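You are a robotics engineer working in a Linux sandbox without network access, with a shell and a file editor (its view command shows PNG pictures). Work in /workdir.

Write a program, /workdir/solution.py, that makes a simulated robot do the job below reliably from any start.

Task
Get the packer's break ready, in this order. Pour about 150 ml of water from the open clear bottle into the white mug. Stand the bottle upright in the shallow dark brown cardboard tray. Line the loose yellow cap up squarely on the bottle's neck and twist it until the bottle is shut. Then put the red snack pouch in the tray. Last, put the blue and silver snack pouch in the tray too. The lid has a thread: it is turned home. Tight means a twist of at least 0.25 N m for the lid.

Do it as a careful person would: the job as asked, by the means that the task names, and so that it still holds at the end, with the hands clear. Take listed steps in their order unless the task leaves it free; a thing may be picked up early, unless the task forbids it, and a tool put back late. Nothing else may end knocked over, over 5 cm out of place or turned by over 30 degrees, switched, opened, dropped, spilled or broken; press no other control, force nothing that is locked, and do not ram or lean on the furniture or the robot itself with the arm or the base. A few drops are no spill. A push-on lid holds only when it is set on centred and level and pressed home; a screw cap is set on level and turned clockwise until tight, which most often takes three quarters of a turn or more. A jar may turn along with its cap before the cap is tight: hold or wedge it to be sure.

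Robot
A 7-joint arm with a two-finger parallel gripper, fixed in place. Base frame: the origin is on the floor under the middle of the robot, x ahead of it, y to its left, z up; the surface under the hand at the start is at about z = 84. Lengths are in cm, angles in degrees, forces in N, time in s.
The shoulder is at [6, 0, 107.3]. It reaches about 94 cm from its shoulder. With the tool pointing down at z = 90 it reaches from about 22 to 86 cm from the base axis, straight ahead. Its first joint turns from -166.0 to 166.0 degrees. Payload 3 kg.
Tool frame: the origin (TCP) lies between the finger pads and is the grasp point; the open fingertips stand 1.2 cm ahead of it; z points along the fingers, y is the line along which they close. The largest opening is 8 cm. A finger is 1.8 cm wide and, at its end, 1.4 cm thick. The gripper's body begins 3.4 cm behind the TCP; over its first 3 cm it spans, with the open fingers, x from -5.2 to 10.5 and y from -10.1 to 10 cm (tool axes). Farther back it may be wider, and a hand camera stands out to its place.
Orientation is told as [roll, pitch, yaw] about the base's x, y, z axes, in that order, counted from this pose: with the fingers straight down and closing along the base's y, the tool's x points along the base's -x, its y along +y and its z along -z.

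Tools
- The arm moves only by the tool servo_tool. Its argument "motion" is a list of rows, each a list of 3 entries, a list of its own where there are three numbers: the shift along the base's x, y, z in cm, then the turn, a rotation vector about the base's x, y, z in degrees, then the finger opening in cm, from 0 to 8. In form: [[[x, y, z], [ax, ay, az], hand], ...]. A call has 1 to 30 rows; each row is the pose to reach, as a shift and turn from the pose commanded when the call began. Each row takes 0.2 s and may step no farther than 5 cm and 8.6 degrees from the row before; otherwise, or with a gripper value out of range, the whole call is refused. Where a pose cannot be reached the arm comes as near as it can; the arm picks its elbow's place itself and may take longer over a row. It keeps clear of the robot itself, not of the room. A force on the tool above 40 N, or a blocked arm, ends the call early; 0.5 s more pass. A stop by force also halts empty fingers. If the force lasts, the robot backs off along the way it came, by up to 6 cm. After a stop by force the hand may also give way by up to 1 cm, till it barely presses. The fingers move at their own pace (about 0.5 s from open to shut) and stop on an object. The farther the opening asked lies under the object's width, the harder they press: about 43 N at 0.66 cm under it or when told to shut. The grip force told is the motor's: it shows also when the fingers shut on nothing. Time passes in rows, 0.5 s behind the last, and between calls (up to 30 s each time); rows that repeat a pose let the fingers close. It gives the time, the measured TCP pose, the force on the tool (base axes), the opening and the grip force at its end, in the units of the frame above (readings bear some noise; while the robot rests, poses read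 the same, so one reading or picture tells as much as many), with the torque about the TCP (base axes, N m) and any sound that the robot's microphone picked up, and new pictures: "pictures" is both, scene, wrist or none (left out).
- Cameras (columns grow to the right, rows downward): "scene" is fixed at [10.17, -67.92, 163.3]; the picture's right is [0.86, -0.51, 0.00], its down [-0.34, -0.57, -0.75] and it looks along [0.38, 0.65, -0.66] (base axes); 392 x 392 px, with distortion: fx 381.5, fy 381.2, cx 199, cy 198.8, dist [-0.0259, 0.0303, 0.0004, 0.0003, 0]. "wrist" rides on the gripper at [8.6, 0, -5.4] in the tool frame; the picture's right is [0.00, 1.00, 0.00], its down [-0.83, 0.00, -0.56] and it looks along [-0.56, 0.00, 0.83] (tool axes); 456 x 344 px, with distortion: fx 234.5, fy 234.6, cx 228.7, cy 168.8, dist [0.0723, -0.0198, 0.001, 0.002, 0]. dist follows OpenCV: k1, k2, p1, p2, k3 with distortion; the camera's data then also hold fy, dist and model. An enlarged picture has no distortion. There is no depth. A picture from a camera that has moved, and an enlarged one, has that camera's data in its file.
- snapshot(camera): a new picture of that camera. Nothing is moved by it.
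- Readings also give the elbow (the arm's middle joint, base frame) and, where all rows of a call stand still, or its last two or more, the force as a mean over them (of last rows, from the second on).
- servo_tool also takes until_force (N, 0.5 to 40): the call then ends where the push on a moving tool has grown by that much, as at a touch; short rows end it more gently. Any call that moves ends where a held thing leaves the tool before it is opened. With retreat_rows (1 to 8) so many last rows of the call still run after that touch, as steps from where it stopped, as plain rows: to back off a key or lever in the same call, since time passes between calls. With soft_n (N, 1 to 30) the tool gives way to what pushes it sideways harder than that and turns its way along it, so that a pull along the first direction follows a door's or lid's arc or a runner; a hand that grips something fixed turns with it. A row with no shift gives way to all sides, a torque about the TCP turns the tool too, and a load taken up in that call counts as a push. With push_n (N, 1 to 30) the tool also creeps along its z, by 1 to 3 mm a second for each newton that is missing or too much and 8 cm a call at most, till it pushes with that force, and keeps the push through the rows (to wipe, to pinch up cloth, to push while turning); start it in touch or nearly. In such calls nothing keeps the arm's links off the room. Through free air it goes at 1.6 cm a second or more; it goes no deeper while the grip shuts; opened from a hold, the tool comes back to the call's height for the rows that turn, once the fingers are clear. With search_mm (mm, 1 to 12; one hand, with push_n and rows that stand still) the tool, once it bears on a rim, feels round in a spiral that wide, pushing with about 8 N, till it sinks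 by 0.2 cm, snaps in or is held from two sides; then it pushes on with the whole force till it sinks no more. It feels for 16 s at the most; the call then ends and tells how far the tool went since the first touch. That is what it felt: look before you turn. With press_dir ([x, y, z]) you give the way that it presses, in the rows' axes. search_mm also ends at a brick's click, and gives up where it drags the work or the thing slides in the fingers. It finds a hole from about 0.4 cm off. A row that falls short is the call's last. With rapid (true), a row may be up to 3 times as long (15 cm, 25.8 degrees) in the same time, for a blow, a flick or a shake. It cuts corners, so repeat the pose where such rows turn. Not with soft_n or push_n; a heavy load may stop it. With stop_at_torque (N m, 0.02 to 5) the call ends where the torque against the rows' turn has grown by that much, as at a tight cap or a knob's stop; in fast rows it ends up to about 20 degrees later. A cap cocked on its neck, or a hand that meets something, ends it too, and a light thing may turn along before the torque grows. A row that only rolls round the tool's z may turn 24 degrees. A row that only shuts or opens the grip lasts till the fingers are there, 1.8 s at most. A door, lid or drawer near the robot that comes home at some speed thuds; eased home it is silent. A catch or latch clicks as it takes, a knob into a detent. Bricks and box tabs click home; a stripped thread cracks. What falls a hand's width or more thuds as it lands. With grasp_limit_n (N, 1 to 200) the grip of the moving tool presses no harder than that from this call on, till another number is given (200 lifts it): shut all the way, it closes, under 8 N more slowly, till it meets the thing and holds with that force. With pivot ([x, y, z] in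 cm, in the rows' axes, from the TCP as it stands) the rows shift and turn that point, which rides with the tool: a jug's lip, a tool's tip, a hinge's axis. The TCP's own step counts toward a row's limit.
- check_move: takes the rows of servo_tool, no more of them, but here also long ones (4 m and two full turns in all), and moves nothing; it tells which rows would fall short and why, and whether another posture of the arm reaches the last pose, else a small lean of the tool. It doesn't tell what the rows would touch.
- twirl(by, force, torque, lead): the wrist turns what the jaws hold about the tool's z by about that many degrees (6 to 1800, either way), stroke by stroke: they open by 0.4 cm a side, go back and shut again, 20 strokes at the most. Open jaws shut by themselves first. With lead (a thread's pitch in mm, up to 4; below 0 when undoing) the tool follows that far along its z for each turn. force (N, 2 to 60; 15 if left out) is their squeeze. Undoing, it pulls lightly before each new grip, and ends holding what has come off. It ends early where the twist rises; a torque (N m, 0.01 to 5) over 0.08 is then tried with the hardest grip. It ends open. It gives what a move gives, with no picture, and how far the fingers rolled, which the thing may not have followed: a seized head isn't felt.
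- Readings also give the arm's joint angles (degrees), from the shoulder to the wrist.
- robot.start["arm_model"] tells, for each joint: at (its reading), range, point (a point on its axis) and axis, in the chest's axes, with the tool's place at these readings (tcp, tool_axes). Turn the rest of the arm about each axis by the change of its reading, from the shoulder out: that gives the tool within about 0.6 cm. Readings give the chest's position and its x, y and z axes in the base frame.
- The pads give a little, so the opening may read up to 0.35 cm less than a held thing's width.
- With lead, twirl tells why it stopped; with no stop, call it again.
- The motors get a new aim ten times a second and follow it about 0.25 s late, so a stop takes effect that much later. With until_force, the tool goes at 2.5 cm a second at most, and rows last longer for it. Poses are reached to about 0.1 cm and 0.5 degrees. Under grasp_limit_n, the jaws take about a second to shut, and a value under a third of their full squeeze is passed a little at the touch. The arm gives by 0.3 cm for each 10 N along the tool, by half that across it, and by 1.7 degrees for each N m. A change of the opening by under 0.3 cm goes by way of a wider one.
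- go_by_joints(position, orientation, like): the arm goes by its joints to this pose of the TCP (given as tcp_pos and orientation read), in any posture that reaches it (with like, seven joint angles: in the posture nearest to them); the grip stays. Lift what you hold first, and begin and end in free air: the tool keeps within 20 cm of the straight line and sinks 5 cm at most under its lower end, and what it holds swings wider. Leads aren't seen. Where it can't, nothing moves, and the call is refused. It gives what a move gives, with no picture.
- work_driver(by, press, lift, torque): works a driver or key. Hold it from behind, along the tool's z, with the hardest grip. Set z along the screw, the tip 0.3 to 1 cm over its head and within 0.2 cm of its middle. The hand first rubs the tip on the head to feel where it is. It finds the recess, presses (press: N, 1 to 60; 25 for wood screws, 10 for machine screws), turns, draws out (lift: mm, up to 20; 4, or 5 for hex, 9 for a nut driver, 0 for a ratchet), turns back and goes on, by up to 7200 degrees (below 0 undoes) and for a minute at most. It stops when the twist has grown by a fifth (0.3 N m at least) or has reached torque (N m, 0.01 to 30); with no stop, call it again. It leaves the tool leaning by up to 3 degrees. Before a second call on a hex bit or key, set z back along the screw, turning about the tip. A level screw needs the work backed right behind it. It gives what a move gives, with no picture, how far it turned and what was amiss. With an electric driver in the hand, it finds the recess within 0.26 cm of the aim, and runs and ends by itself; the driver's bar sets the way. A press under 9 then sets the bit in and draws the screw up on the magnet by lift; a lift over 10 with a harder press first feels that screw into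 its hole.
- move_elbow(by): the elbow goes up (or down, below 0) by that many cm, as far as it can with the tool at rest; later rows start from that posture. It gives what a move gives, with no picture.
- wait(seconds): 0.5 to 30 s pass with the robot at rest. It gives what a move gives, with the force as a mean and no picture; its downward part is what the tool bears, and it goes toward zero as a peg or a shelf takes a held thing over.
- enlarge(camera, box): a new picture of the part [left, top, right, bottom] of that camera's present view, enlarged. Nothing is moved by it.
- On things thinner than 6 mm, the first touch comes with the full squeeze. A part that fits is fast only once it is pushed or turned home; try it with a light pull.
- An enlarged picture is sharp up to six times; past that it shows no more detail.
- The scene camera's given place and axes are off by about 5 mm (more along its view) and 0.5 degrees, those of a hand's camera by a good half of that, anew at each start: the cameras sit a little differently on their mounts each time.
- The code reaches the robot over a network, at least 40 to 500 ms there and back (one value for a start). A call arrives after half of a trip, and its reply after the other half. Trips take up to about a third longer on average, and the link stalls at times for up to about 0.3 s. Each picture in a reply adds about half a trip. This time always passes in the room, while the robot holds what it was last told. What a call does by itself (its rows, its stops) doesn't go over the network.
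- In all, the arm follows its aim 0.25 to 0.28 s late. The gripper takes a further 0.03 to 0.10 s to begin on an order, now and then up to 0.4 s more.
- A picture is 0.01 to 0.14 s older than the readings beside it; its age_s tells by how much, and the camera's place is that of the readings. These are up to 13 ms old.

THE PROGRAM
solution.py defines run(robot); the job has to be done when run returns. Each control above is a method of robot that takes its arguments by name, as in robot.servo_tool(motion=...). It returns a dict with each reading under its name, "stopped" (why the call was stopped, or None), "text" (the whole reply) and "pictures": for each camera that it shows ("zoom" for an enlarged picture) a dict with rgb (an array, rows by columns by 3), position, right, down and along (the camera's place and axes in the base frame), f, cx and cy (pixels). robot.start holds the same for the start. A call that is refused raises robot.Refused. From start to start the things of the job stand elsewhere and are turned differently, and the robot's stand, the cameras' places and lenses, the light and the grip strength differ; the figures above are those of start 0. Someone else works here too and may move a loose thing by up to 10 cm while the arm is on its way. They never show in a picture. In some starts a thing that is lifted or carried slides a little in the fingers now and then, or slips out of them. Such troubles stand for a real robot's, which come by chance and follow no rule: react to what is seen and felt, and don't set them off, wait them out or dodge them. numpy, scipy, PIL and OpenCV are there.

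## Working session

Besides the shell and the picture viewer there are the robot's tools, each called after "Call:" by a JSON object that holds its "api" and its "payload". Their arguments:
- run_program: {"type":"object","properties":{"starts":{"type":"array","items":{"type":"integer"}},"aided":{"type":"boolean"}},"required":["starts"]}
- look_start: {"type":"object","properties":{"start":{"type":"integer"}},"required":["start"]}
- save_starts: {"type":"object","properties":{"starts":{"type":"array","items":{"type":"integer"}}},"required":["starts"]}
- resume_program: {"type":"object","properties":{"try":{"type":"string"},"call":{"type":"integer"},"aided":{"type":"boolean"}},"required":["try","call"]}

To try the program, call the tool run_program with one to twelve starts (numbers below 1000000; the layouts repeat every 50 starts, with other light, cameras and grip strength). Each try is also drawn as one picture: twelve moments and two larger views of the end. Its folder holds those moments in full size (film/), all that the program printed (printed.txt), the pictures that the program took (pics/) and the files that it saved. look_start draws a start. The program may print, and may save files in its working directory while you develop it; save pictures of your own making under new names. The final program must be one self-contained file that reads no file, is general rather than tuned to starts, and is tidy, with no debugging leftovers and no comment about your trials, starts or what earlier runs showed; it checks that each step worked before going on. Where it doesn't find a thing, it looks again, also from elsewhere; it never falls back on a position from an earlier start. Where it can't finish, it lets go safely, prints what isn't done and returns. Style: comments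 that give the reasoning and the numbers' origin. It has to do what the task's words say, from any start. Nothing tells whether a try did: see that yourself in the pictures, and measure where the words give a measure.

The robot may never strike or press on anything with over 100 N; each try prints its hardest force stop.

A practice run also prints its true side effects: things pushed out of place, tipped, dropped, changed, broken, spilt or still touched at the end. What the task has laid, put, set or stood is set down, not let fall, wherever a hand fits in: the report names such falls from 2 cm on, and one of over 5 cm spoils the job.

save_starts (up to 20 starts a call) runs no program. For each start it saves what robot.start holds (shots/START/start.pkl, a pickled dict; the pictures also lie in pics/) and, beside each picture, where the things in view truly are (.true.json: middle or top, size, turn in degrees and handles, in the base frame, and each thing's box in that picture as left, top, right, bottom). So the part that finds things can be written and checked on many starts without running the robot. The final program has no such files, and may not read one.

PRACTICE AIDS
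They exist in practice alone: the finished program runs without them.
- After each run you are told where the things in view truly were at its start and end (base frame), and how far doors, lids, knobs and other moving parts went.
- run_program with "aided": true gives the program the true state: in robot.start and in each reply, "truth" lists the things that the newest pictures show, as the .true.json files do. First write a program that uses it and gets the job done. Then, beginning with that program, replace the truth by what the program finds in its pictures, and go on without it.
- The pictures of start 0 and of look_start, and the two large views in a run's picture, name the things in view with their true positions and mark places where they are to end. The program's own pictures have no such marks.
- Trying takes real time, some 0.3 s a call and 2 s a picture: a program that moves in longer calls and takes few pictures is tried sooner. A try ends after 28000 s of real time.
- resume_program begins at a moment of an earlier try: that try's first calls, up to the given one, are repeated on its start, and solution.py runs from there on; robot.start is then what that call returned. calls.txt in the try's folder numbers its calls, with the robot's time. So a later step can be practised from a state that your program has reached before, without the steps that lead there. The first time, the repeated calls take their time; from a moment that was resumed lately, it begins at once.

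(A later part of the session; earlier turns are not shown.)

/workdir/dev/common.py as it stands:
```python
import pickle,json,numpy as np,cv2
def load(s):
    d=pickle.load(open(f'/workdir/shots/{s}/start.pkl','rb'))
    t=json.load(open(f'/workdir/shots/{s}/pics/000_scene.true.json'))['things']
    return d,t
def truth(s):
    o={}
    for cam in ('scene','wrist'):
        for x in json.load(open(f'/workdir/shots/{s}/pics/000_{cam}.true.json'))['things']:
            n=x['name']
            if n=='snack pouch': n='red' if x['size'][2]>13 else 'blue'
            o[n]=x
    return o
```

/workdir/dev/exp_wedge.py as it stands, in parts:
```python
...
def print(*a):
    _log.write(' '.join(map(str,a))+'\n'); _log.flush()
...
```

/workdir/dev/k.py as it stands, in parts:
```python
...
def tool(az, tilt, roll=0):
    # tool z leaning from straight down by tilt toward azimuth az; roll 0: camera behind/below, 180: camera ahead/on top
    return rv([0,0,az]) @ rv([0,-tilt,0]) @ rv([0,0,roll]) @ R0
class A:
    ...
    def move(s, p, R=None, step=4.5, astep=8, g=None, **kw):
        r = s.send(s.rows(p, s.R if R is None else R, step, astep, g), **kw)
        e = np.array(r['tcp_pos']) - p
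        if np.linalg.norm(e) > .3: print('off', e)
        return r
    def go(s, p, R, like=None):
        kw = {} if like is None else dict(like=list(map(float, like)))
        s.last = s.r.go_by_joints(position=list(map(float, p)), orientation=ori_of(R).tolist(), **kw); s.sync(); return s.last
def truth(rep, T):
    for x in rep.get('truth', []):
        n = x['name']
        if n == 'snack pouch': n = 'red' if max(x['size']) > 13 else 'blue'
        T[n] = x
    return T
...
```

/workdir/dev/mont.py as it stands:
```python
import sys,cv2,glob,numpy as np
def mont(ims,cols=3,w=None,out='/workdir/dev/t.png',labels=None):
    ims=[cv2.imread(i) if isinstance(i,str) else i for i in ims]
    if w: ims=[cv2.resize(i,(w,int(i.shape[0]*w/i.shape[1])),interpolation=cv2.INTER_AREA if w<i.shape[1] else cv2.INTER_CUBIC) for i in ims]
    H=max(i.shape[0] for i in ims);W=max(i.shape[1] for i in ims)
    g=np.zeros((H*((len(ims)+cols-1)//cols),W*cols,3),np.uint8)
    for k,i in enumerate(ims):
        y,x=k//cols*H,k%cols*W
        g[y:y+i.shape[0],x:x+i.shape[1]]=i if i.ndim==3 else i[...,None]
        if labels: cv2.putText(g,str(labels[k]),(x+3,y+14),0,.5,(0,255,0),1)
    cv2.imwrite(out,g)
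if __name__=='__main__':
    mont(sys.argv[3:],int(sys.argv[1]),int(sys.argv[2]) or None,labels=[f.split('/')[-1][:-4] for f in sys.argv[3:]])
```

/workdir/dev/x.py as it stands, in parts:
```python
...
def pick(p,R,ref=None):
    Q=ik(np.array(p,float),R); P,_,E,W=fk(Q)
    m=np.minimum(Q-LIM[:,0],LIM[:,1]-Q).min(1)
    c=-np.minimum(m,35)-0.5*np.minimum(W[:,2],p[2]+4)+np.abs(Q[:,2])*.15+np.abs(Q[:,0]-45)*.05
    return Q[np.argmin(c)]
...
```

View /workdir/dev/t.png

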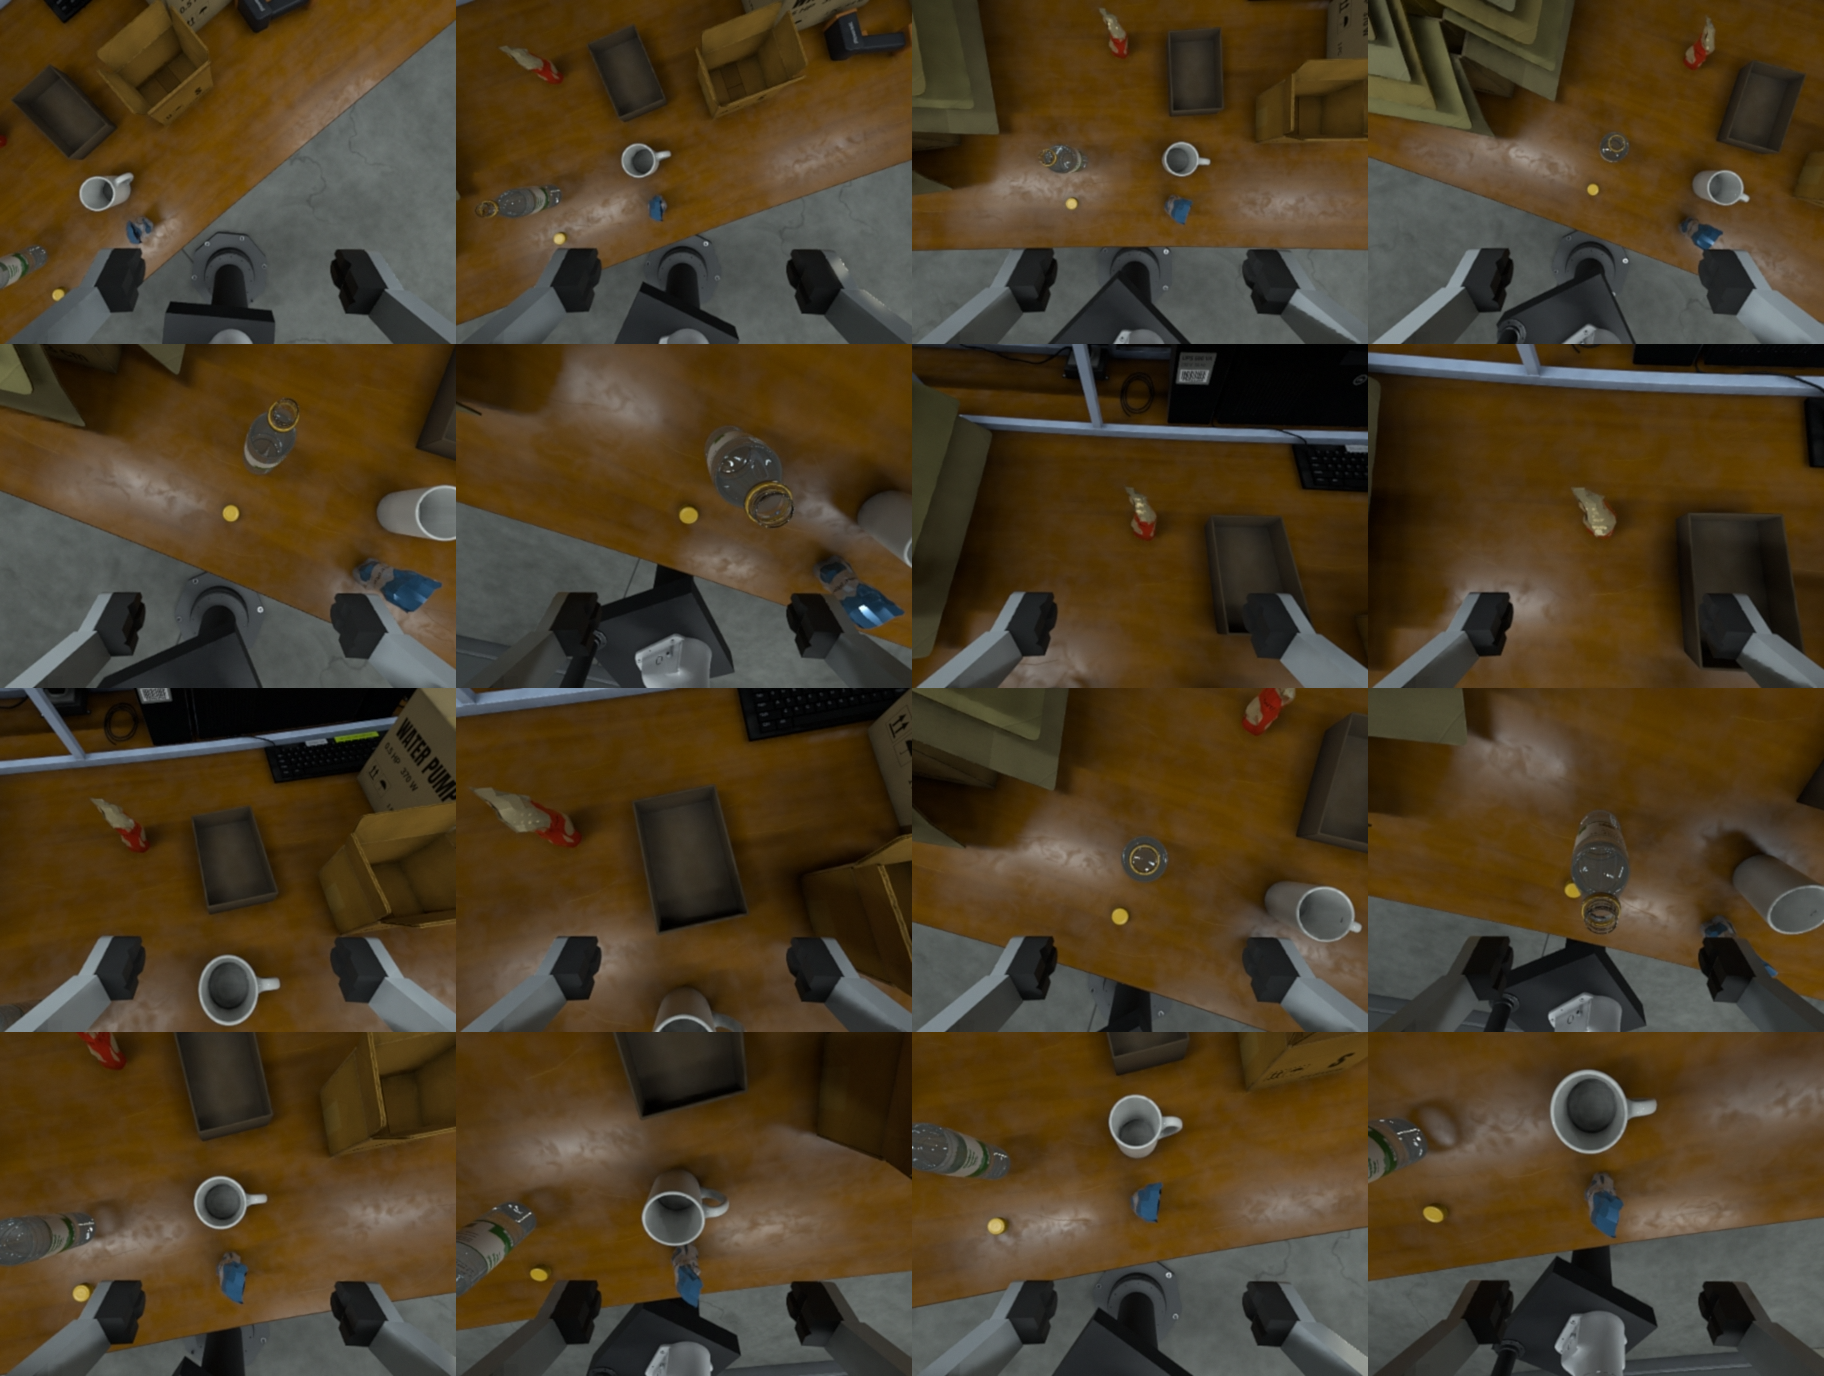

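```bash
cd /workdir && cat runs/012_start1/pics/004_wrist.json | head -c 600; cat >> dev/common.py <<'E'
import glob,os
def pic(f):
    j=json.load(open(f[:-4]+'.json')); d={k:(np.array(v,float) if isinstance(v,list) else v) for k,v in j.items()}
    d['rgb']=cv2.imread(f)[...,::-1].copy(); d['file']=f; return d
def pics(run,cam='wrist'): return [pic(f) for f in sorted(glob.glob(f'/workdir/runs/{run}/pics/*_{cam}.png'))]
E
cat > dev/t4.py <<'E'
import sys,time; sys.path.insert(0,'dev')
from common import *
from mont import mont
from scipy import ndimage as ndi
def project(c,P):
    d=P-c['position']; z=np.maximum(d@c['along'],1e-3); x=d@c['right']/z; y=d@c['down']/z
    k1,k2,p1,p2,_=c.get('dist',[0]*5); r=np.minimum(x*x+y*y,2.5); g=1+k1*r+k2*r*r
    return np.stack([c['cx']+c['f']*(x*g+2*p1*x*y+p2*(r+2*x*x)),c['cy']+c.get('fy',c['f'])*(y*g+p1*(r+2*y*y)+2*p2*x*y)],-1).astype(np.float32)
F=np.full((344,456),255,np.uint8)
for P in ([(0,300),(85,222),(155,222),(155,310),(110,344),(0,344)],):
    P=np.array(P); cv2.fillPoly(F,[P,P*[-1,1]+[457,0]],0)
def stereo(a,b,f=235,W=640,H=480):
    e=b['position']-a['position']; B=np.linalg.norm(e); e/=B; z=np.array([0,0,-1.]); z-=e*(z@e); z/=np.linalg.norm(z); y=np.cross(z,e)
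    v,u=np.mgrid[:H,:W]; rays=(u[...,None]-W/2-40)/f*e+(v[...,None]-H/2)/f*y+z
    im=[];ok=[]
    for c in (a,b):
        m=project(c,c['position']+rays); g=c['rgb'].astype(np.float32); 
        sat=(g[...,0]>3*g[...,2]+10); g=g*110/np.median(g[...,0][sat])
        im.append(np.clip(cv2.remap(g,m,None,cv2.INTER_LINEAR,borderMode=cv2.BORDER_REPLICATE),0,255).astype(np.uint8)); ok.append(cv2.erode(cv2.remap(F,m,None,cv2.INTER_NEAREST),np.ones((7,7)))>0)
    s=cv2.StereoSGBM_create(8,112,5,P1=600,P2=3000,disp12MaxDiff=1,uniquenessRatio=12,speckleWindowSize=80,speckleRange=1,preFilterCap=31,mode=cv2.STEREO_SGBM_MODE_HH)
    d=s.compute(im[0],im[1])/16
    good=(d>8)&ok[0]&ok[1][v,np.clip(u-d,0,W-1).astype(int)]
    P=a['position']+rays*(f*B/np.maximum(d,1))[...,None]
    return P,good,im
ims=[]
for s in [0,1,7,16,19,32]:
    A=pics(f'012_start{s}')[1:13]; t=time.time()
    votes=np.zeros((170,220,50),np.uint8); 
    for a,b in zip(A,A[1:]):
        P,g,im=stereo(a,b)
        I=np.round(P[g]-[-40,-100,84]).astype(int); I=I[((I>=0)&(I<votes.shape)).all(1)]
        V=np.zeros_like(votes); V[tuple(I.T)]=1; votes+=ndi.maximum_filter(V,(1,1,3))
    occ=votes>=3; Hm=(occ*np.arange(1,51)).max(2)
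    print(time.time()-t)
    o=cv2.applyColorMap((Hm*5).astype(np.uint8),cv2.COLORMAP_TURBO); o[Hm==0]=0
    ims.append(cv2.resize(o[::-1,::-1],None,fx=2.5,fy=2.5,interpolation=0))
mont(ims,3)
E
python3 dev/t4.py
```

```text
{"position": [47.48, -30.29, 149.33], "right": [-0.5898, -0.8075, -0.0003], "down": [-0.8075, 0.5898, 0.004], "along": [-0.0029, 0.0026, -1.0], "f": 234.5, "cx": 228.7, "cy": 168.8, "fy": 234.6, "dist": [0.0723, -0.0198, 0.001, 0.002, 0], "model": "radial", "age_s": 0.03}3.197155475616455
3.1631486415863037
2.56132173538208
2.600066900253296
2.487292528152466
2.7320520877838135
```

View /workdir/dev/t.png

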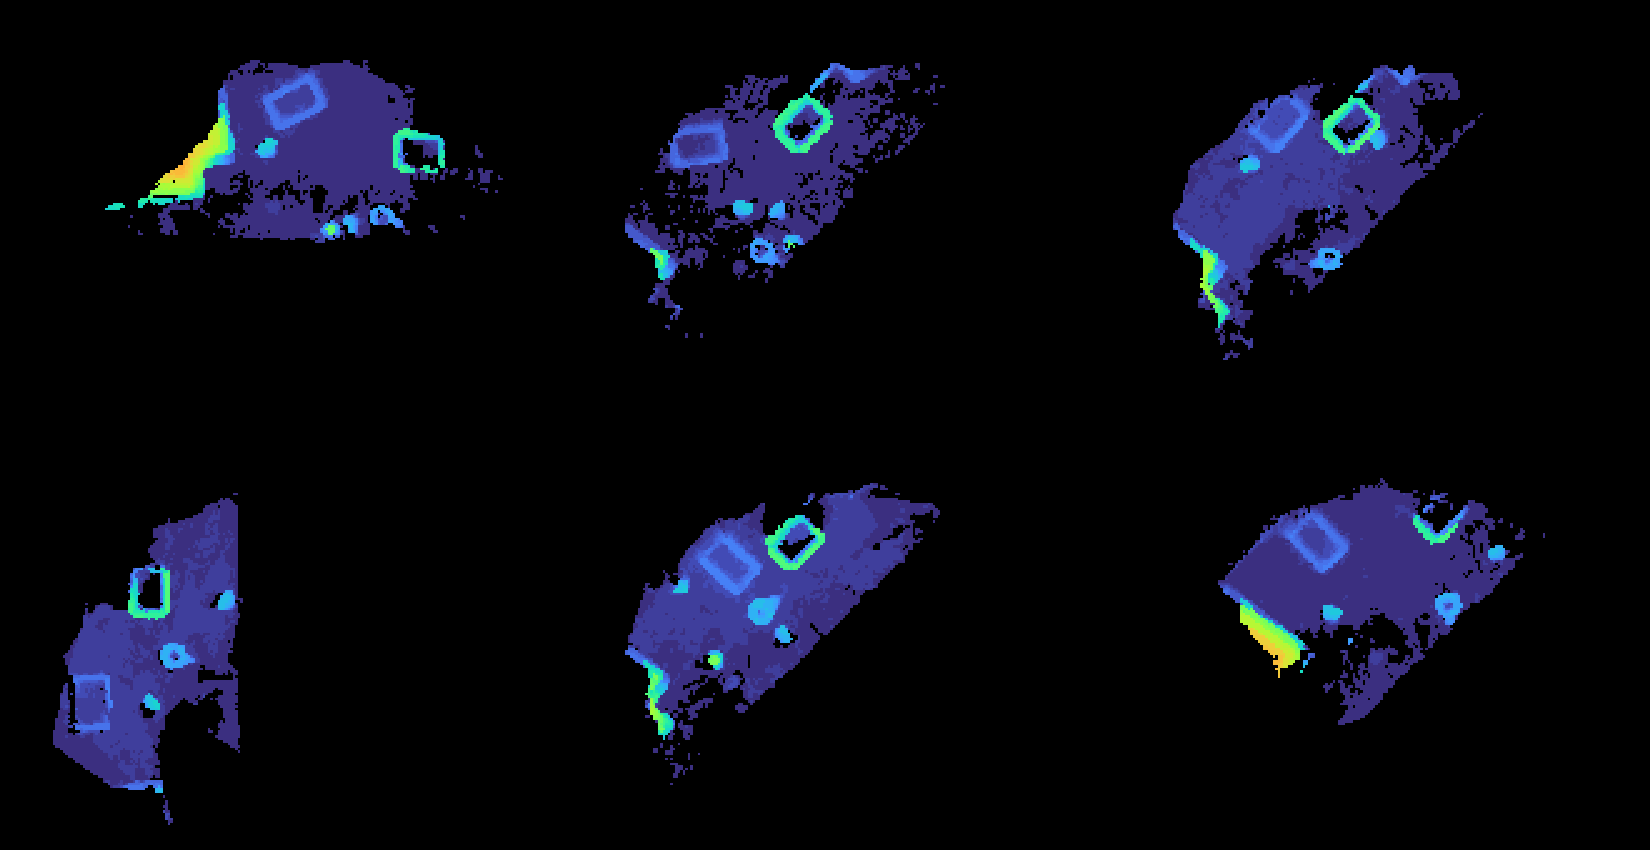

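```bash
cd /workdir
ls runs/007_start10/pics/*.png runs/007_start60/pics/*.png runs/006_start10/pics/*.png runs/004_start0/pics/*.png | tr '\n' ' ' | sed 's#runs/##g;s#/pics##g'; python3 dev/mont.py 4 456 $(ls runs/007_start10/pics/*.png | tail -n +3 | grep -v scene | tail -8) $(ls runs/007_start60/pics/*.png | grep -v scene| tail -4)
```

```text
004_start0/000_scene.png 004_start0/000_wrist.png 004_start0/001_zoom.png 004_start0/002_zoom.png 004_start0/003_zoom.png 004_start0/004_zoom.png 004_start0/005_zoom.png 004_start0/006_zoom.png 004_start0/029_wrist.png 004_start0/030_zoom.png 004_start0/031_zoom.png 006_start10/000_scene.png 006_start10/000_wrist.png 006_start10/002_wrist.png 006_start10/003_zoom.png 006_start10/006_scene.png 006_start10/006_wrist.png 006_start10/007_wrist.png 006_start10/008_scene.png 006_start10/008_wrist.png 006_start10/017_zoom.png 006_start10/025_zoom.png 006_start10/032_zoom.png 006_start10/039_zoom.png 006_start10/046_zoom.png 006_start10/053_zoom.png 006_start10/060_zoom.png 006_start10/067_zoom.png 006_start10/073_zoom.png 006_start10/080_zoom.png 006_start10/086_zoom.png 006_start10/092_zoom.png 006_start10/098_zoom.png 007_start10/000_scene.png 007_start10/000_wrist.png 007_start10/016_wrist.png 007_start10/017_wrist.png 007_start10/019_zoom.png 007_start10/025_wrist.png 007_start10/026_zoom.png 007_start10/027_wrist.png 007_start10/029_zoom.png 007_start10/031_wrist.png 007_start10/032_zoom.png 007_start10/033_zoom.png 007_start10/036_zoom.png 007_start60/000_scene.png 007_start60/000_wrist.png 007_start60/017_wrist.png 007_start60/018_wrist.png 007_start60/019_zoom.png 007_start60/025_wrist.png 007_start60/027_zoom.png 007_start60/028_wrist.png 007_start60/029_zoom.png 007_start60/032_wrist.png 007_start60/033_zoom.png 007_start60/034_zoom.png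 007_start60/037_zoom.png 
```

View /workdir/dev/t.png

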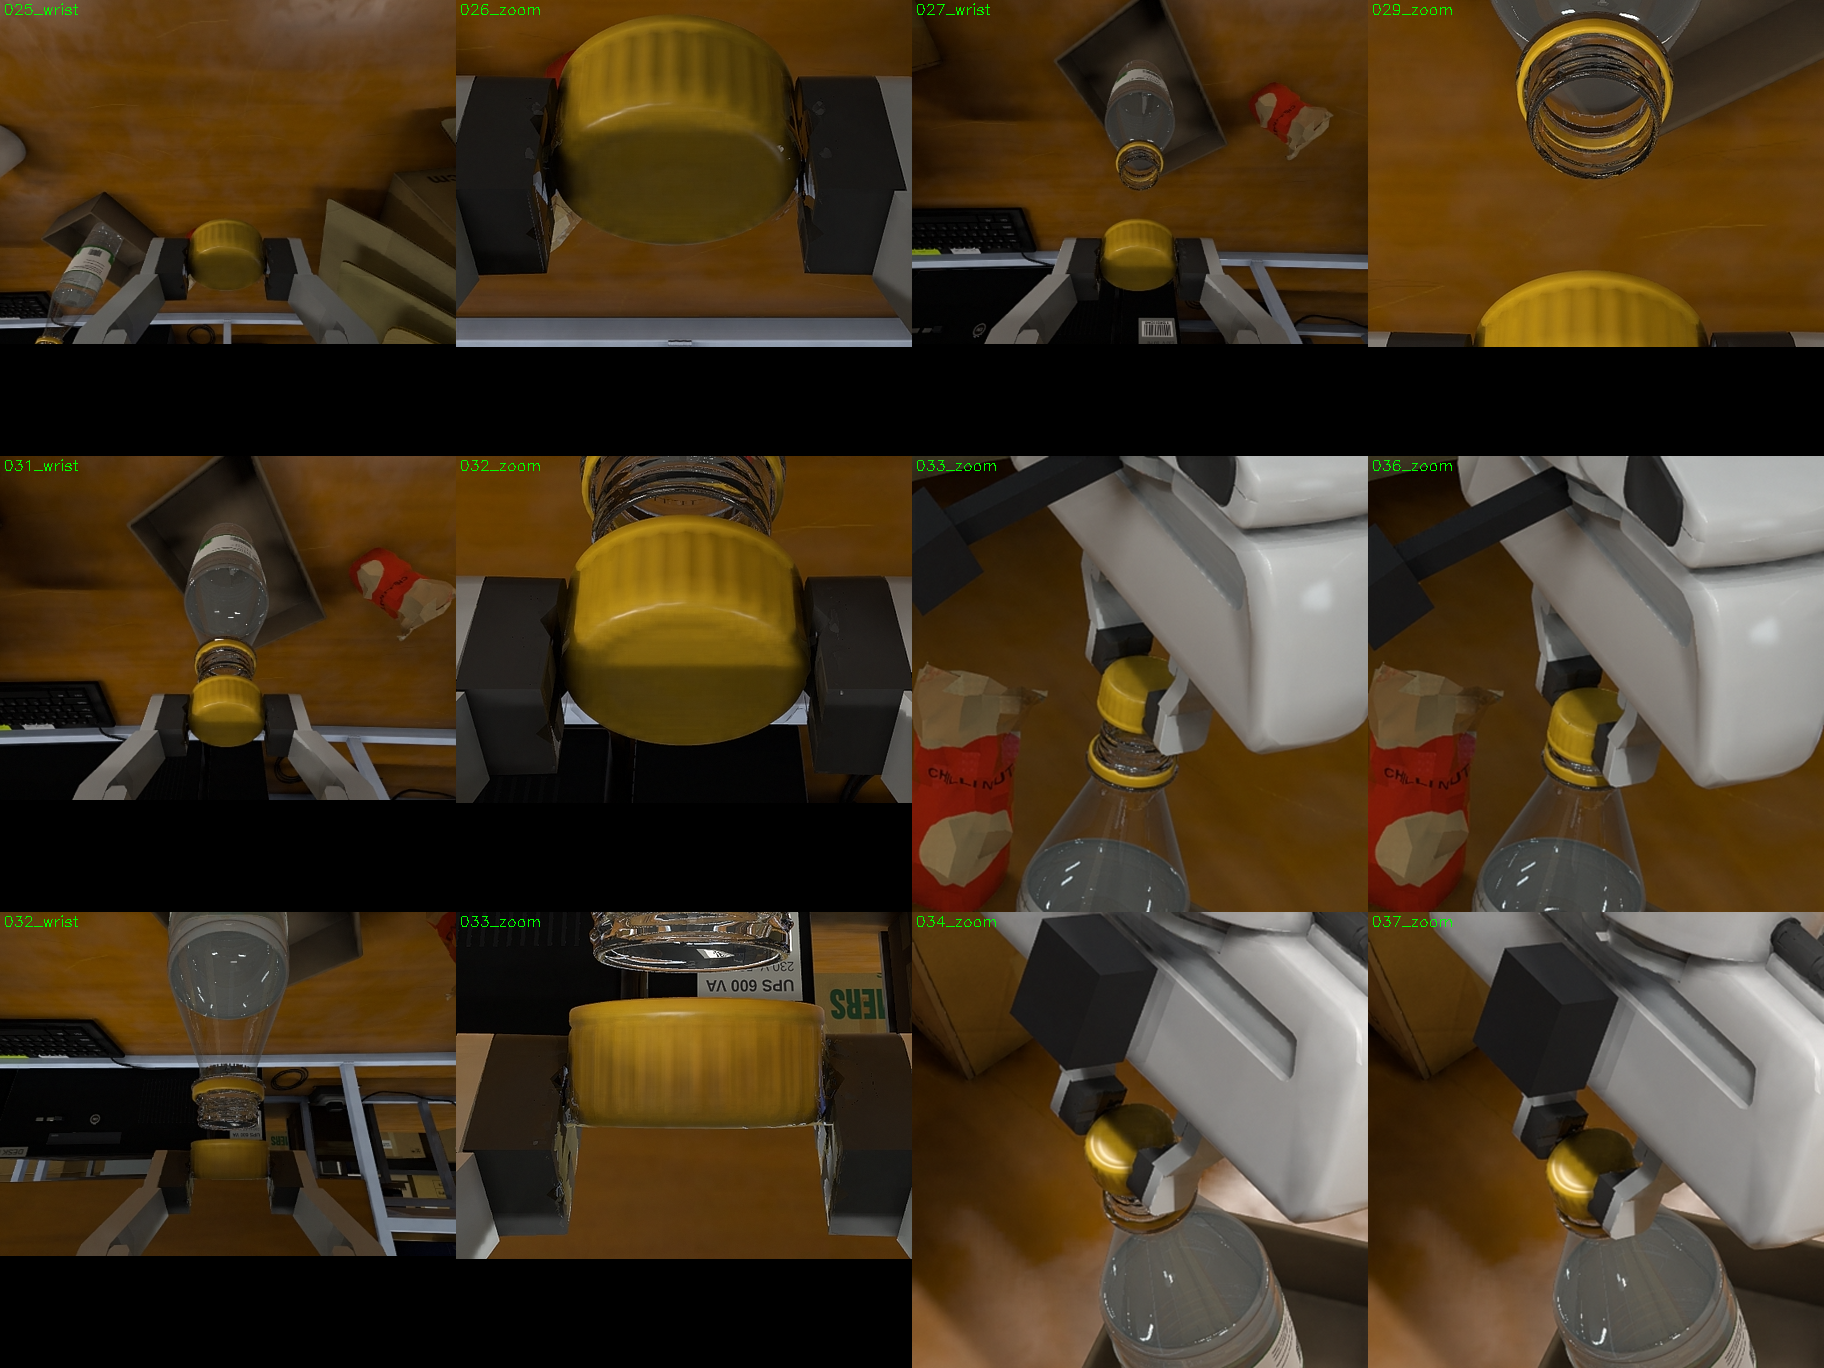

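```bash
cd /workdir && cat > dev/e_pouch.py <<'E'
def run(robot):
    a = A(robot); T = truth(robot.start, {}); D=[]
    def st(tag,r,n):
        truth(r,T); print(tag,r['tcp_pos'],'F',r.get('mean force',r['contact_force']),'g',r['gripper_width'],r['grasp_force'],T[n]['centre'],T[n]['yaw'],T[n]['tilt'],r['stopped'] or '')
    n='red' if robot.start['tcp_pos'][1]>20 else 'blue'
    P=np.array(T[n]['centre']); top=84+T[n]['size'][2]; az0=np.degrees(np.arctan2(P[1],P[0]-6))
    for k,(da,tilt) in enumerate([(0,34),(-60,95),(-30,95),(0,95),(30,95),(60,95)]):
        R=tool(az0+da,tilt,180); al=R@[-.56,0,.83]; off=R@[8.6,0,-5.4]
        p=P-al*(30 if k==0 else 24)-off
        if n=='red' and k: 
            R=tool(az0+da,20,0); al=R@[-.56,0,.83]; off=R@[8.6,0,-5.4]; p=P-al*34-off
        try: r=a.go(p,R,pick(p,R))
        except Exception as e: print(e); continue
        r=robot.enlarge(camera='wrist',box=[128,94,328,244]); truth(r,T); D.append((n,r['pictures']['zoom'],dict(T)))
    pickle.dump(D,open('p.pkl','wb'))
    for dy in (0,90,45):
        P=np.array(T[n]['centre']); y=T[n]['yaw']+dy; y=(y-az0+90)%180-90+az0; R=tool(y,0)
        p=np.array([P[0],P[1],top+14]); 
        if dy==0: a.go(p,R,pick(p,R))
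        r=a.move(p,R,g=8,pictures='wrist'); st('hover %d'%dy,r,n); P=np.array(T[n]['centre'])
        for d in (1.5,3):
            r=a.move([P[0],P[1],top-d],step=1.5,g=8,pictures='wrist'); st(' down',r,n)
            r=a.move(a.p,g=0,pictures='wrist'); st(' shut %s'%d,r,n)
            r=a.move(a.p+[0,0,5],step=2); r=robot.wait(seconds=2); st(' lift',r,n)
            r=a.move(a.p-[0,0,4.5],step=2);r=a.move(a.p-[0,0,1.5],step=.2,until_force=3); st(' set',r,n)
            r=a.move(a.p,g=8); st(' open',r,n); P=np.array(T[n]['centre'])
        a.move(a.p+[0,0,14])
E
cat dev/k.py dev/x.py dev/e_pouch.py > solution.py
```

```text
(no output)
```

Call:
{"api": "run_program", "payload": {"starts": [13,34], "aided": true}}

```text
start 13: the program ran to its end; ended at 124 s after 61 calls; force stops 0; side effects: snack was dropped, not set down; snack pouch was let fall 5 cm into its place; picture: runs/013_start13/film.png
truly, at the start (base frame, cm): water bottle middle [30.3, 29.1, 94.6], turned -65.0 degrees; mug middle [43.9, 23.4, 88.7], turned 126.0 degrees; card tray inside top [65.5, 37.6, 84.4], turned 92.0 degrees; snack pouch middle [42.8, 45.1, 91.1], turned 27.0 degrees; card tray middle [65.5, 37.6, 86.7], turned 92.0 degrees; snack pouch middle [71.6, 3.2, 89.5], turned 155.0 degrees; lid middle [22.6, 36.8, 84.6], turned -45.0 degrees
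truly, at the end (base frame, cm): water bottle middle [30.3, 29.1, 94.6], turned -65.0 degrees; mug middle [43.9, 23.4, 88.7], turned 126.0 degrees; card tray inside top [65.5, 37.6, 84.4], turned 92.0 degrees; snack pouch middle [46.4, 36.4, 86.0], turned 37.0 degrees; card tray middle [65.5, 37.6, 86.7], turned 92.0 degrees; snack pouch middle [71.6, 3.2, 89.5], turned 155.0 degrees; lid middle [22.6, 36.8, 84.6], turned -45.0 degrees; small carton left flap middle [73.4, 17.8, 99.0], turned to 108.0 degrees (shut 0.0, open 110.0); small carton front flap middle [75.1, 6.5, 99.5], turned to 104.0 degrees (shut 0.0, open 110.0); small carton back flap middle [84.6, 16.1, 99.5], turned to 102.0 degrees (shut 0.0, open 110.0)
truly, parts that move: small carton left flap turns from 0 (shut) to 110 (open) degrees: 108 at the start, 108 to 108 on the way, 108 at the end; huge carton right flap turns from 0 (shut) to 150 (open) degrees: 241 at the start, 241 to 241 on the way, 241 at the end; small carton front flap turns from 0 (shut) to 110 (open) degrees: 104 at the start, 104 to 104 on the way, 104 at the end; small carton back flap turns from 0 (shut) to 110 (open) degrees: 102 at the start, 102 to 102 on the way, 102 at the end; small carton right flap turns from 0 (shut) to 110 (open) degrees: 98 at the start, 98 to 98 on the way, 98 at the end

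start 34: the program ran to its end; ended at 101 s after 63 calls; force stops 1, the hardest at 40 N; side effects: snack on the floor; picture: runs/013_start34/film.png
truly, at the start (base frame, cm): water bottle middle [34.5, 14.1, 94.6], turned 144.0 degrees; mug middle [54.3, -16.3, 88.7], turned 89.0 degrees; card tray inside top [77.2, 1.3, 84.4], turned -176.0 degrees; snack pouch middle [58.4, 16.4, 91.1], turned 68.0 degrees; card tray middle [77.2, 1.3, 86.7], turned -176.0 degrees; snack pouch middle [33.0, -44.0, 89.5], turned -74.0 degrees; small carton left flap middle [64.5, -34.3, 99.0], turned to 108.0 degrees (shut 0.0, open 110.0); lid middle [42.0, 15.0, 84.6], turned -90.0 degrees; small carton front flap middle [57.7, -43.5, 99.5], turned to 104.0 degrees (shut 0.0, open 110.0)
truly, at the end (base frame, cm): water bottle middle [34.5, 14.1, 94.6], turned 144.0 degrees; mug middle [53.2, -20.9, 88.7], turned 92.0 degrees; card tray inside top [77.2, 1.3, 84.4], turned -176.0 degrees; snack pouch middle [58.4, 16.4, 91.1], turned 68.0 degrees; card tray middle [77.2, 1.3, 86.7], turned -176.0 degrees; snack pouch middle [-38.9, -118.3, 1.9], turned -65.0 degrees
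truly, parts that move: small carton left flap turns from 0 (shut) to 110 (open) degrees: 108 at the start, 108 to 108 on the way, 108 at the end; small carton front flap turns from 0 (shut) to 110 (open) degrees: 104 at the start, 104 to 104 on the way, 104 at the end; small carton right flap turns from 0 (shut) to 110 (open) degrees: 98 at the start, 98 to 98 on the way, 98 at the end; small carton back flap turns from 0 (shut) to 110 (open) degrees: 102 at the start, 102 to 102 on the way, 102 at the end
```

```bash
cd /workdir && cat runs/013_start13/log.txt runs/013_start34/log.txt; python3 dev/mont.py 6 304 runs/013_start13/pics/*zoom.png $(ls runs/013_start13/pics/*wrist.png | sed -n '2p;5,7p;11p;16p')  runs/013_start34/pics/*zoom.png $(ls runs/013_start34/pics/*wrist.png | sed -n '2p;5,7p;11p;16p')
```

```text
hover 0 [42.7, 45.06, 112.1] F [1.1, 0.7, -0.4] g 8.02 0.1 [42.8, 45.1, 91.1] 27.0 0 
 down [42.84, 45.02, 96.61] F [0.3, -0.1, 0.2] g 8.02 0.1 [42.8, 45.1, 91.1] 27.0 0 
off [ 0.07 -0.02  0.35]
 shut 1.5 [42.87, 45.08, 96.95] F [-0.23, 0.54, 3.29] g 1.98 40.5 [42.4, 45.3, 91.3] 43.0 12 
off [-0.05 -0.11 -2.78]
 lift [42.71, 45.0, 98.72] F [0.11, 0.1, -0.1] g 0.0 26.8 [46.4, 36.4, 86.0] 37.0 97 
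 set [42.71, 45.01, 92.73] F [-1.1, 0.0, 0.6] g 0.0 26.8 [46.4, 36.4, 86.0] 37.0 97 
 open [42.72, 45.01, 92.74] F [0.08, -0.12, 0.0] g 8.0 0.1 [46.4, 36.4, 86.0] 37.0 97 
 down [46.4, 36.36, 95.01] F [0.7, 0.0, -0.1] g 8.0 0.1 [46.4, 36.4, 86.0] 37.0 97 
 shut 3 [46.43, 36.36, 95.02] F [0.23, -0.04, 0.07] g 0.0 20.2 [46.4, 36.4, 86.0] 37.0 97 
 lift [46.43, 36.39, 99.97] F [-0.08, -0.25, 0.05] g 0.0 19.7 [46.4, 36.4, 86.0] 37.0 97 
 set [46.27, 36.42, 94.04] F [-0.3, 0.8, -0.1] g 0.0 19.5 [46.4, 36.4, 86.0] 37.0 97 
 open [46.27, 36.41, 94.05] F [-0.16, -0.32, 0.17] g 8.01 0.0 [46.4, 36.4, 86.0] 37.0 97 
hover 90 [46.41, 36.34, 112.04] F [-0.1, 0.8, 0.3] g 8.01 0.1 [46.4, 36.4, 86.0] 37.0 97 
 down [46.41, 36.39, 96.48] F [-0.2, 0.2, 0.4] g 8.01 0.1 [46.4, 36.4, 86.0] 37.0 97 
 shut 1.5 [46.4, 36.39, 96.51] F [0.29, 0.02, -0.1] g 0.01 19.9 [46.4, 36.4, 86.0] 37.0 97 
 lift [46.46, 36.41, 101.47] F [0.02, -0.14, 0.11] g 0.01 19.7 [46.4, 36.4, 86.0] 37.0 97 
 set [46.35, 36.45, 95.48] F [0.4, -0.2, -0.2] g 0.01 19.6 [46.4, 36.4, 86.0] 37.0 97 
 open [46.35, 36.45, 95.5] F [0.06, 0.08, -0.11] g 7.97 0.2 [46.4, 36.4, 86.0] 37.0 97 
 down [46.33, 36.48, 95.0] F [0.3, 0.2, -0.6] g 7.97 0.1 [46.4, 36.4, 86.0] 37.0 97 
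 shut 3 [46.32, 36.47, 95.01] F [-0.09, 0.13, 0.03] g 0.0 32.0 [46.4, 36.4, 86.0] 37.0 97 
 lift [46.3, 36.43, 100.09] F [0.07, -0.06, 0.02] g 0.0 31.4 [46.4, 36.4, 86.0] 37.0 97 
 set [46.37, 36.34, 94.06] F [0.5, -0.2, -0.3] g 0.0 31.7 [46.4, 36.4, 86.0] 37.0 97 
 open [46.37, 36.34, 94.06] F [0.21, 0.07, -0.06] g 7.97 0.1 [46.4, 36.4, 86.0] 37.0 97 
hover 45 [46.35, 36.49, 112.07] F [-0.1, -0.1, 0.2] g 7.97 0.2 [46.4, 36.4, 86.0] 37.0 97 
 down [46.34, 36.4, 96.48] F [0.1, 0.2, -0.1] g 7.97 0.0 [46.4, 36.4, 86.0] 37.0 97 
 shut 1.5 [46.34, 36.39, 96.51] F [0.0, -0.08, -0.1] g 0.0 31.9 [46.4, 36.4, 86.0] 37.0 97 
 lift [46.36, 36.5, 101.49] F [-0.06, 0.09, 0.14] g 0.0 31.9 [46.4, 36.4, 86.0] 37.0 97 
 set [46.35, 36.39, 95.46] F [-0.1, -1.8, -0.2] g 0.0 31.6 [46.4, 36.4, 86.0] 37.0 97 
 open [46.35, 36.39, 95.47] F [-0.15, 0.21, 0.32] g 8.01 0.0 [46.4, 36.4, 86.0] 37.0 97 
 down [46.33, 36.39, 94.98] F [0.0, -0.2, 1.0] g 8.01 0.0 [46.4, 36.4, 86.0] 37.0 97 
 shut 3 [46.34, 36.4, 95.02] F [0.18, -0.15, -0.03] g 0.0 30.8 [46.4, 36.4, 86.0] 37.0 97 
 lift [46.35, 36.36, 100.02] F [-0.2, 0.06, -0.07] g 0.0 30.9 [46.4, 36.4, 86.0] 37.0 97 
 set [46.37, 36.44, 94.06] F [-1.1, 0.4, -0.4] g 0.0 30.7 [46.4, 36.4, 86.0] 37.0 97 
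 open [46.37, 36.43, 94.06] F [-0.17, 0.21, 0.01] g 7.98 0.0 [46.4, 36.4, 86.0] 37.0 97 
it found no way there; nothing moved
hover 0 [33.05, -44.0, 109.01] F [-0.3, 0.4, 0.0] g 7.99 0.1 [33.0, -44.0, 89.5] -74.0 0 
 down [33.03, -44.01, 93.49] F [-0.4, -0.6, -0.5] g 7.99 0.1 [33.0, -44.0, 89.5] -74.0 0 
 shut 1.5 [33.09, -44.04, 93.75] F [0.39, 0.05, 3.41] g 3.06 41.4 [33.5, -44.0, 89.7] -75.0 6 
 lift [33.0, -43.94, 98.46] F [-0.03, -0.17, -0.64] g 2.96 42.0 [33.2, -44.0, 94.3] -75.0 9 
off [ 0.01 -0.01  1.47]
 set [33.01, -44.01, 93.97] F [0.0, 0.2, -0.2] g 2.96 42.0 [33.3, -44.0, 89.8] -75.0 9 stopped in row 2: the force on the tool changed by as much as was asked; the commanded pose now lies on the row's line, as far along as the tool got
 open [33.01, -44.01, 93.97] F [-0.31, 0.13, 0.0] g 7.99 0.2 [32.3, -44.4, 89.5] -74.0 0 
 down [32.25, -44.35, 91.98] F [0.3, -0.2, -0.5] g 7.99 0.0 [32.3, -44.4, 89.5] -74.0 0 
 shut 3 [32.31, -44.39, 92.2] F [0.49, 0.1, 3.17] g 3.45 42.0 [32.6, -44.4, 89.7] -75.0 5 
 lift [32.28, -44.46, 96.9] F [-0.07, 0.14, -0.59] g 3.45 41.8 [32.5, -44.5, 94.3] -75.0 5 
off [ 0.05 -0.02  1.26]
 set [32.35, -44.42, 92.26] F [0.1, -0.4, 0.9] g 3.43 42.1 [32.6, -44.5, 89.7] -75.0 5 stopped in row 3: the force on the tool changed by as much as was asked; the commanded pose now lies on the row's line, as far along as the tool got
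 open [32.35, -44.42, 92.26] F [-0.05, 0.07, -0.1] g 7.97 0.1 [32.1, -44.7, 89.5] -75.0 0 
hover 90 [32.07, -44.67, 108.96] F [0.5, -1.5, 0.3] g 7.97 0.1 [32.1, -44.7, 89.5] -75.0 0 
 down [32.07, -44.68, 93.45] F [-1.2, 0.0, -0.1] g 7.97 0.0 [32.1, -44.7, 89.5] -75.0 0 
 shut 1.5 [32.07, -44.67, 93.47] F [0.16, -0.05, -0.07] g 5.93 42.1 [32.1, -44.7, 89.5] -75.0 0 
 lift [32.08, -44.65, 98.4] F [-0.14, -0.1, -0.56] g 5.93 42.0 [32.1, -44.7, 94.5] -75.0 0 
off [0.02 0.   0.99]
 set [32.12, -44.7, 93.49] F [0.1, 0.3, 0.0] g 5.93 41.9 [32.1, -44.7, 89.5] -75.0 0 stopped in row 5: the force on the tool changed by as much as was asked; the commanded pose now lies on the row's line, as far along as the tool got
 open [32.12, -44.7, 93.49] F [-0.3, 0.3, 0.25] g 8.0 0.0 [32.2, -44.7, 89.5] -75.0 0 
 down [32.22, -44.71, 92.03] F [0.4, -0.7, 0.2] g 8.0 0.1 [32.2, -44.7, 89.5] -75.0 0 
 shut 3 [32.22, -44.71, 92.02] F [0.08, 0.03, -0.28] g 5.92 41.7 [32.2, -44.8, 89.5] -75.0 0 
 lift [32.11, -44.66, 96.96] F [0.01, -0.01, -0.49] g 5.92 41.7 [32.1, -44.8, 94.5] -75.0 0 
off [0.01 0.03 1.01]
 set [32.21, -44.67, 92.01] F [0.2, -0.5, -0.8] g 5.92 41.6 [32.2, -44.8, 89.5] -76.0 0 stopped in row 4: the force on the tool changed by as much as was asked; the commanded pose now lies on the row's line, as far along as the tool got
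 open [32.21, -44.67, 92.01] F [-0.31, 0.24, -0.11] g 8.01 0.0 [32.2, -44.8, 89.5] -76.0 0 
hover 45 [32.11, -44.77, 109.03] F [-0.5, -0.3, -0.1] g 8.01 0.1 [32.2, -44.8, 89.5] -76.0 0 
 down [32.17, -44.78, 93.54] F [-0.5, 0.4, -0.1] g 8.01 0.0 [32.2, -44.8, 89.5] -76.0 0 
off [0.04 0.03 0.37]
 shut 1.5 [32.24, -44.77, 93.87] F [0.28, 0.61, 3.44] g 3.01 41.9 [31.6, -43.9, 89.7] -30.0 5 
off [-0.09  0.06 -0.74]
 lift [32.1, -44.75, 97.71] F [0.2, 0.1, -0.13] g 0.0 32.8 [-38.9, -118.3, 1.9] -65.0 103 
 set [32.14, -44.73, 91.67] F [-1.2, 0.0, 0.6] g 0.0 32.2 [-38.9, -118.3, 1.9] -65.0 103 
 open [32.14, -44.74, 91.69] F [0.01, -0.07, -0.09] g 7.98 0.0 [-38.9, -118.3, 1.9] -65.0 103 
off [36.32 38.02 -0.23]
 down [-2.58, -80.28, 91.77] F [0.6, 0.1, 0.0] g 7.98 0.0 [-38.9, -118.3, 1.9] -65.0 103 
off [36.32 38.02 -0.22]
 shut 3 [-2.58, -80.28, 91.78] F [0.1, 0.18, 0.1] g 0.01 29.9 [-38.9, -118.3, 1.9] -65.0 103 
off [36.4  38.28 -2.75]
 lift [-2.51, -80.01, 94.23] F [-0.05, 0.07, 0.17] g 0.01 29.0 [-38.9, -118.3, 1.9] -65.0 103 
off [36.31 38.29 -2.71]
off [36.33 38.31 -2.74]
 set [-2.57, -79.99, 88.26] F [0.6, 0.5, -0.6] g 0.01 29.5 [-38.9, -118.3, 1.9] -65.0 103 
off [36.27 38.3  -2.77]
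 open [-2.63, -80.0, 88.23] F [-0.03, 0.03, -0.05] g 8.02 0.1 [-38.9, -118.3, 1.9] -65.0 103 
off [36.3  38.47 -8.53]
```

View /workdir/dev/t.png

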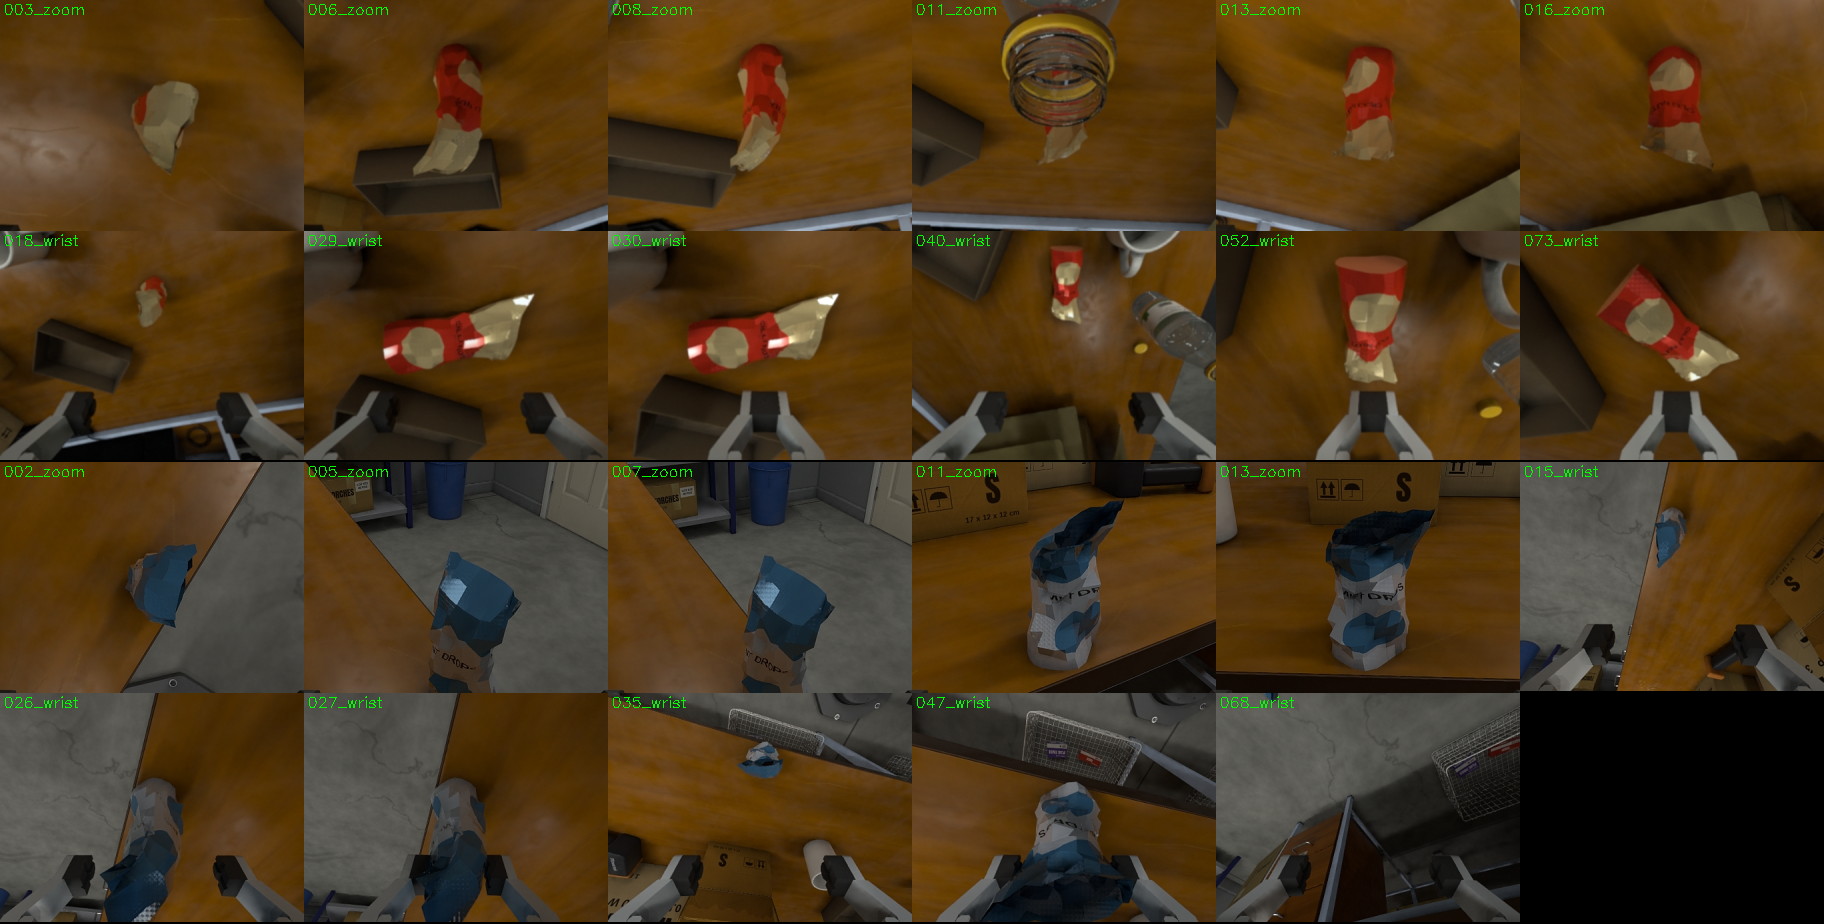

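```bash
cd /workdir
cat > dev/t5.py <<'E'
import sys,time; sys.path.insert(0,'dev')
from common import *
from mont import mont
ims=[]
for s in [0,1,19]:
    A=np.array([p['rgb'] for p in pics(f'012_start{s}')[1:13]],np.float32)
    L=np.log(A.mean(-1)+8); med=np.median(A,0)
    gx=np.median([cv2.Sobel(l,-1,1,0) for l in L],0); gy=np.median([cv2.Sobel(l,-1,0,1) for l in L],0)
    for im in (np.clip(med[...,::-1]*2,0,255),np.clip(np.hypot(gx,gy)*150,0,255)):
        ims.append(cv2.resize(im[215:320,70:390].astype(np.uint8),None,fx=2.8,fy=2.8,interpolation=cv2.INTER_CUBIC))
mont(ims,2)
E
python3 dev/t5.py
```

```text
(no output)
```

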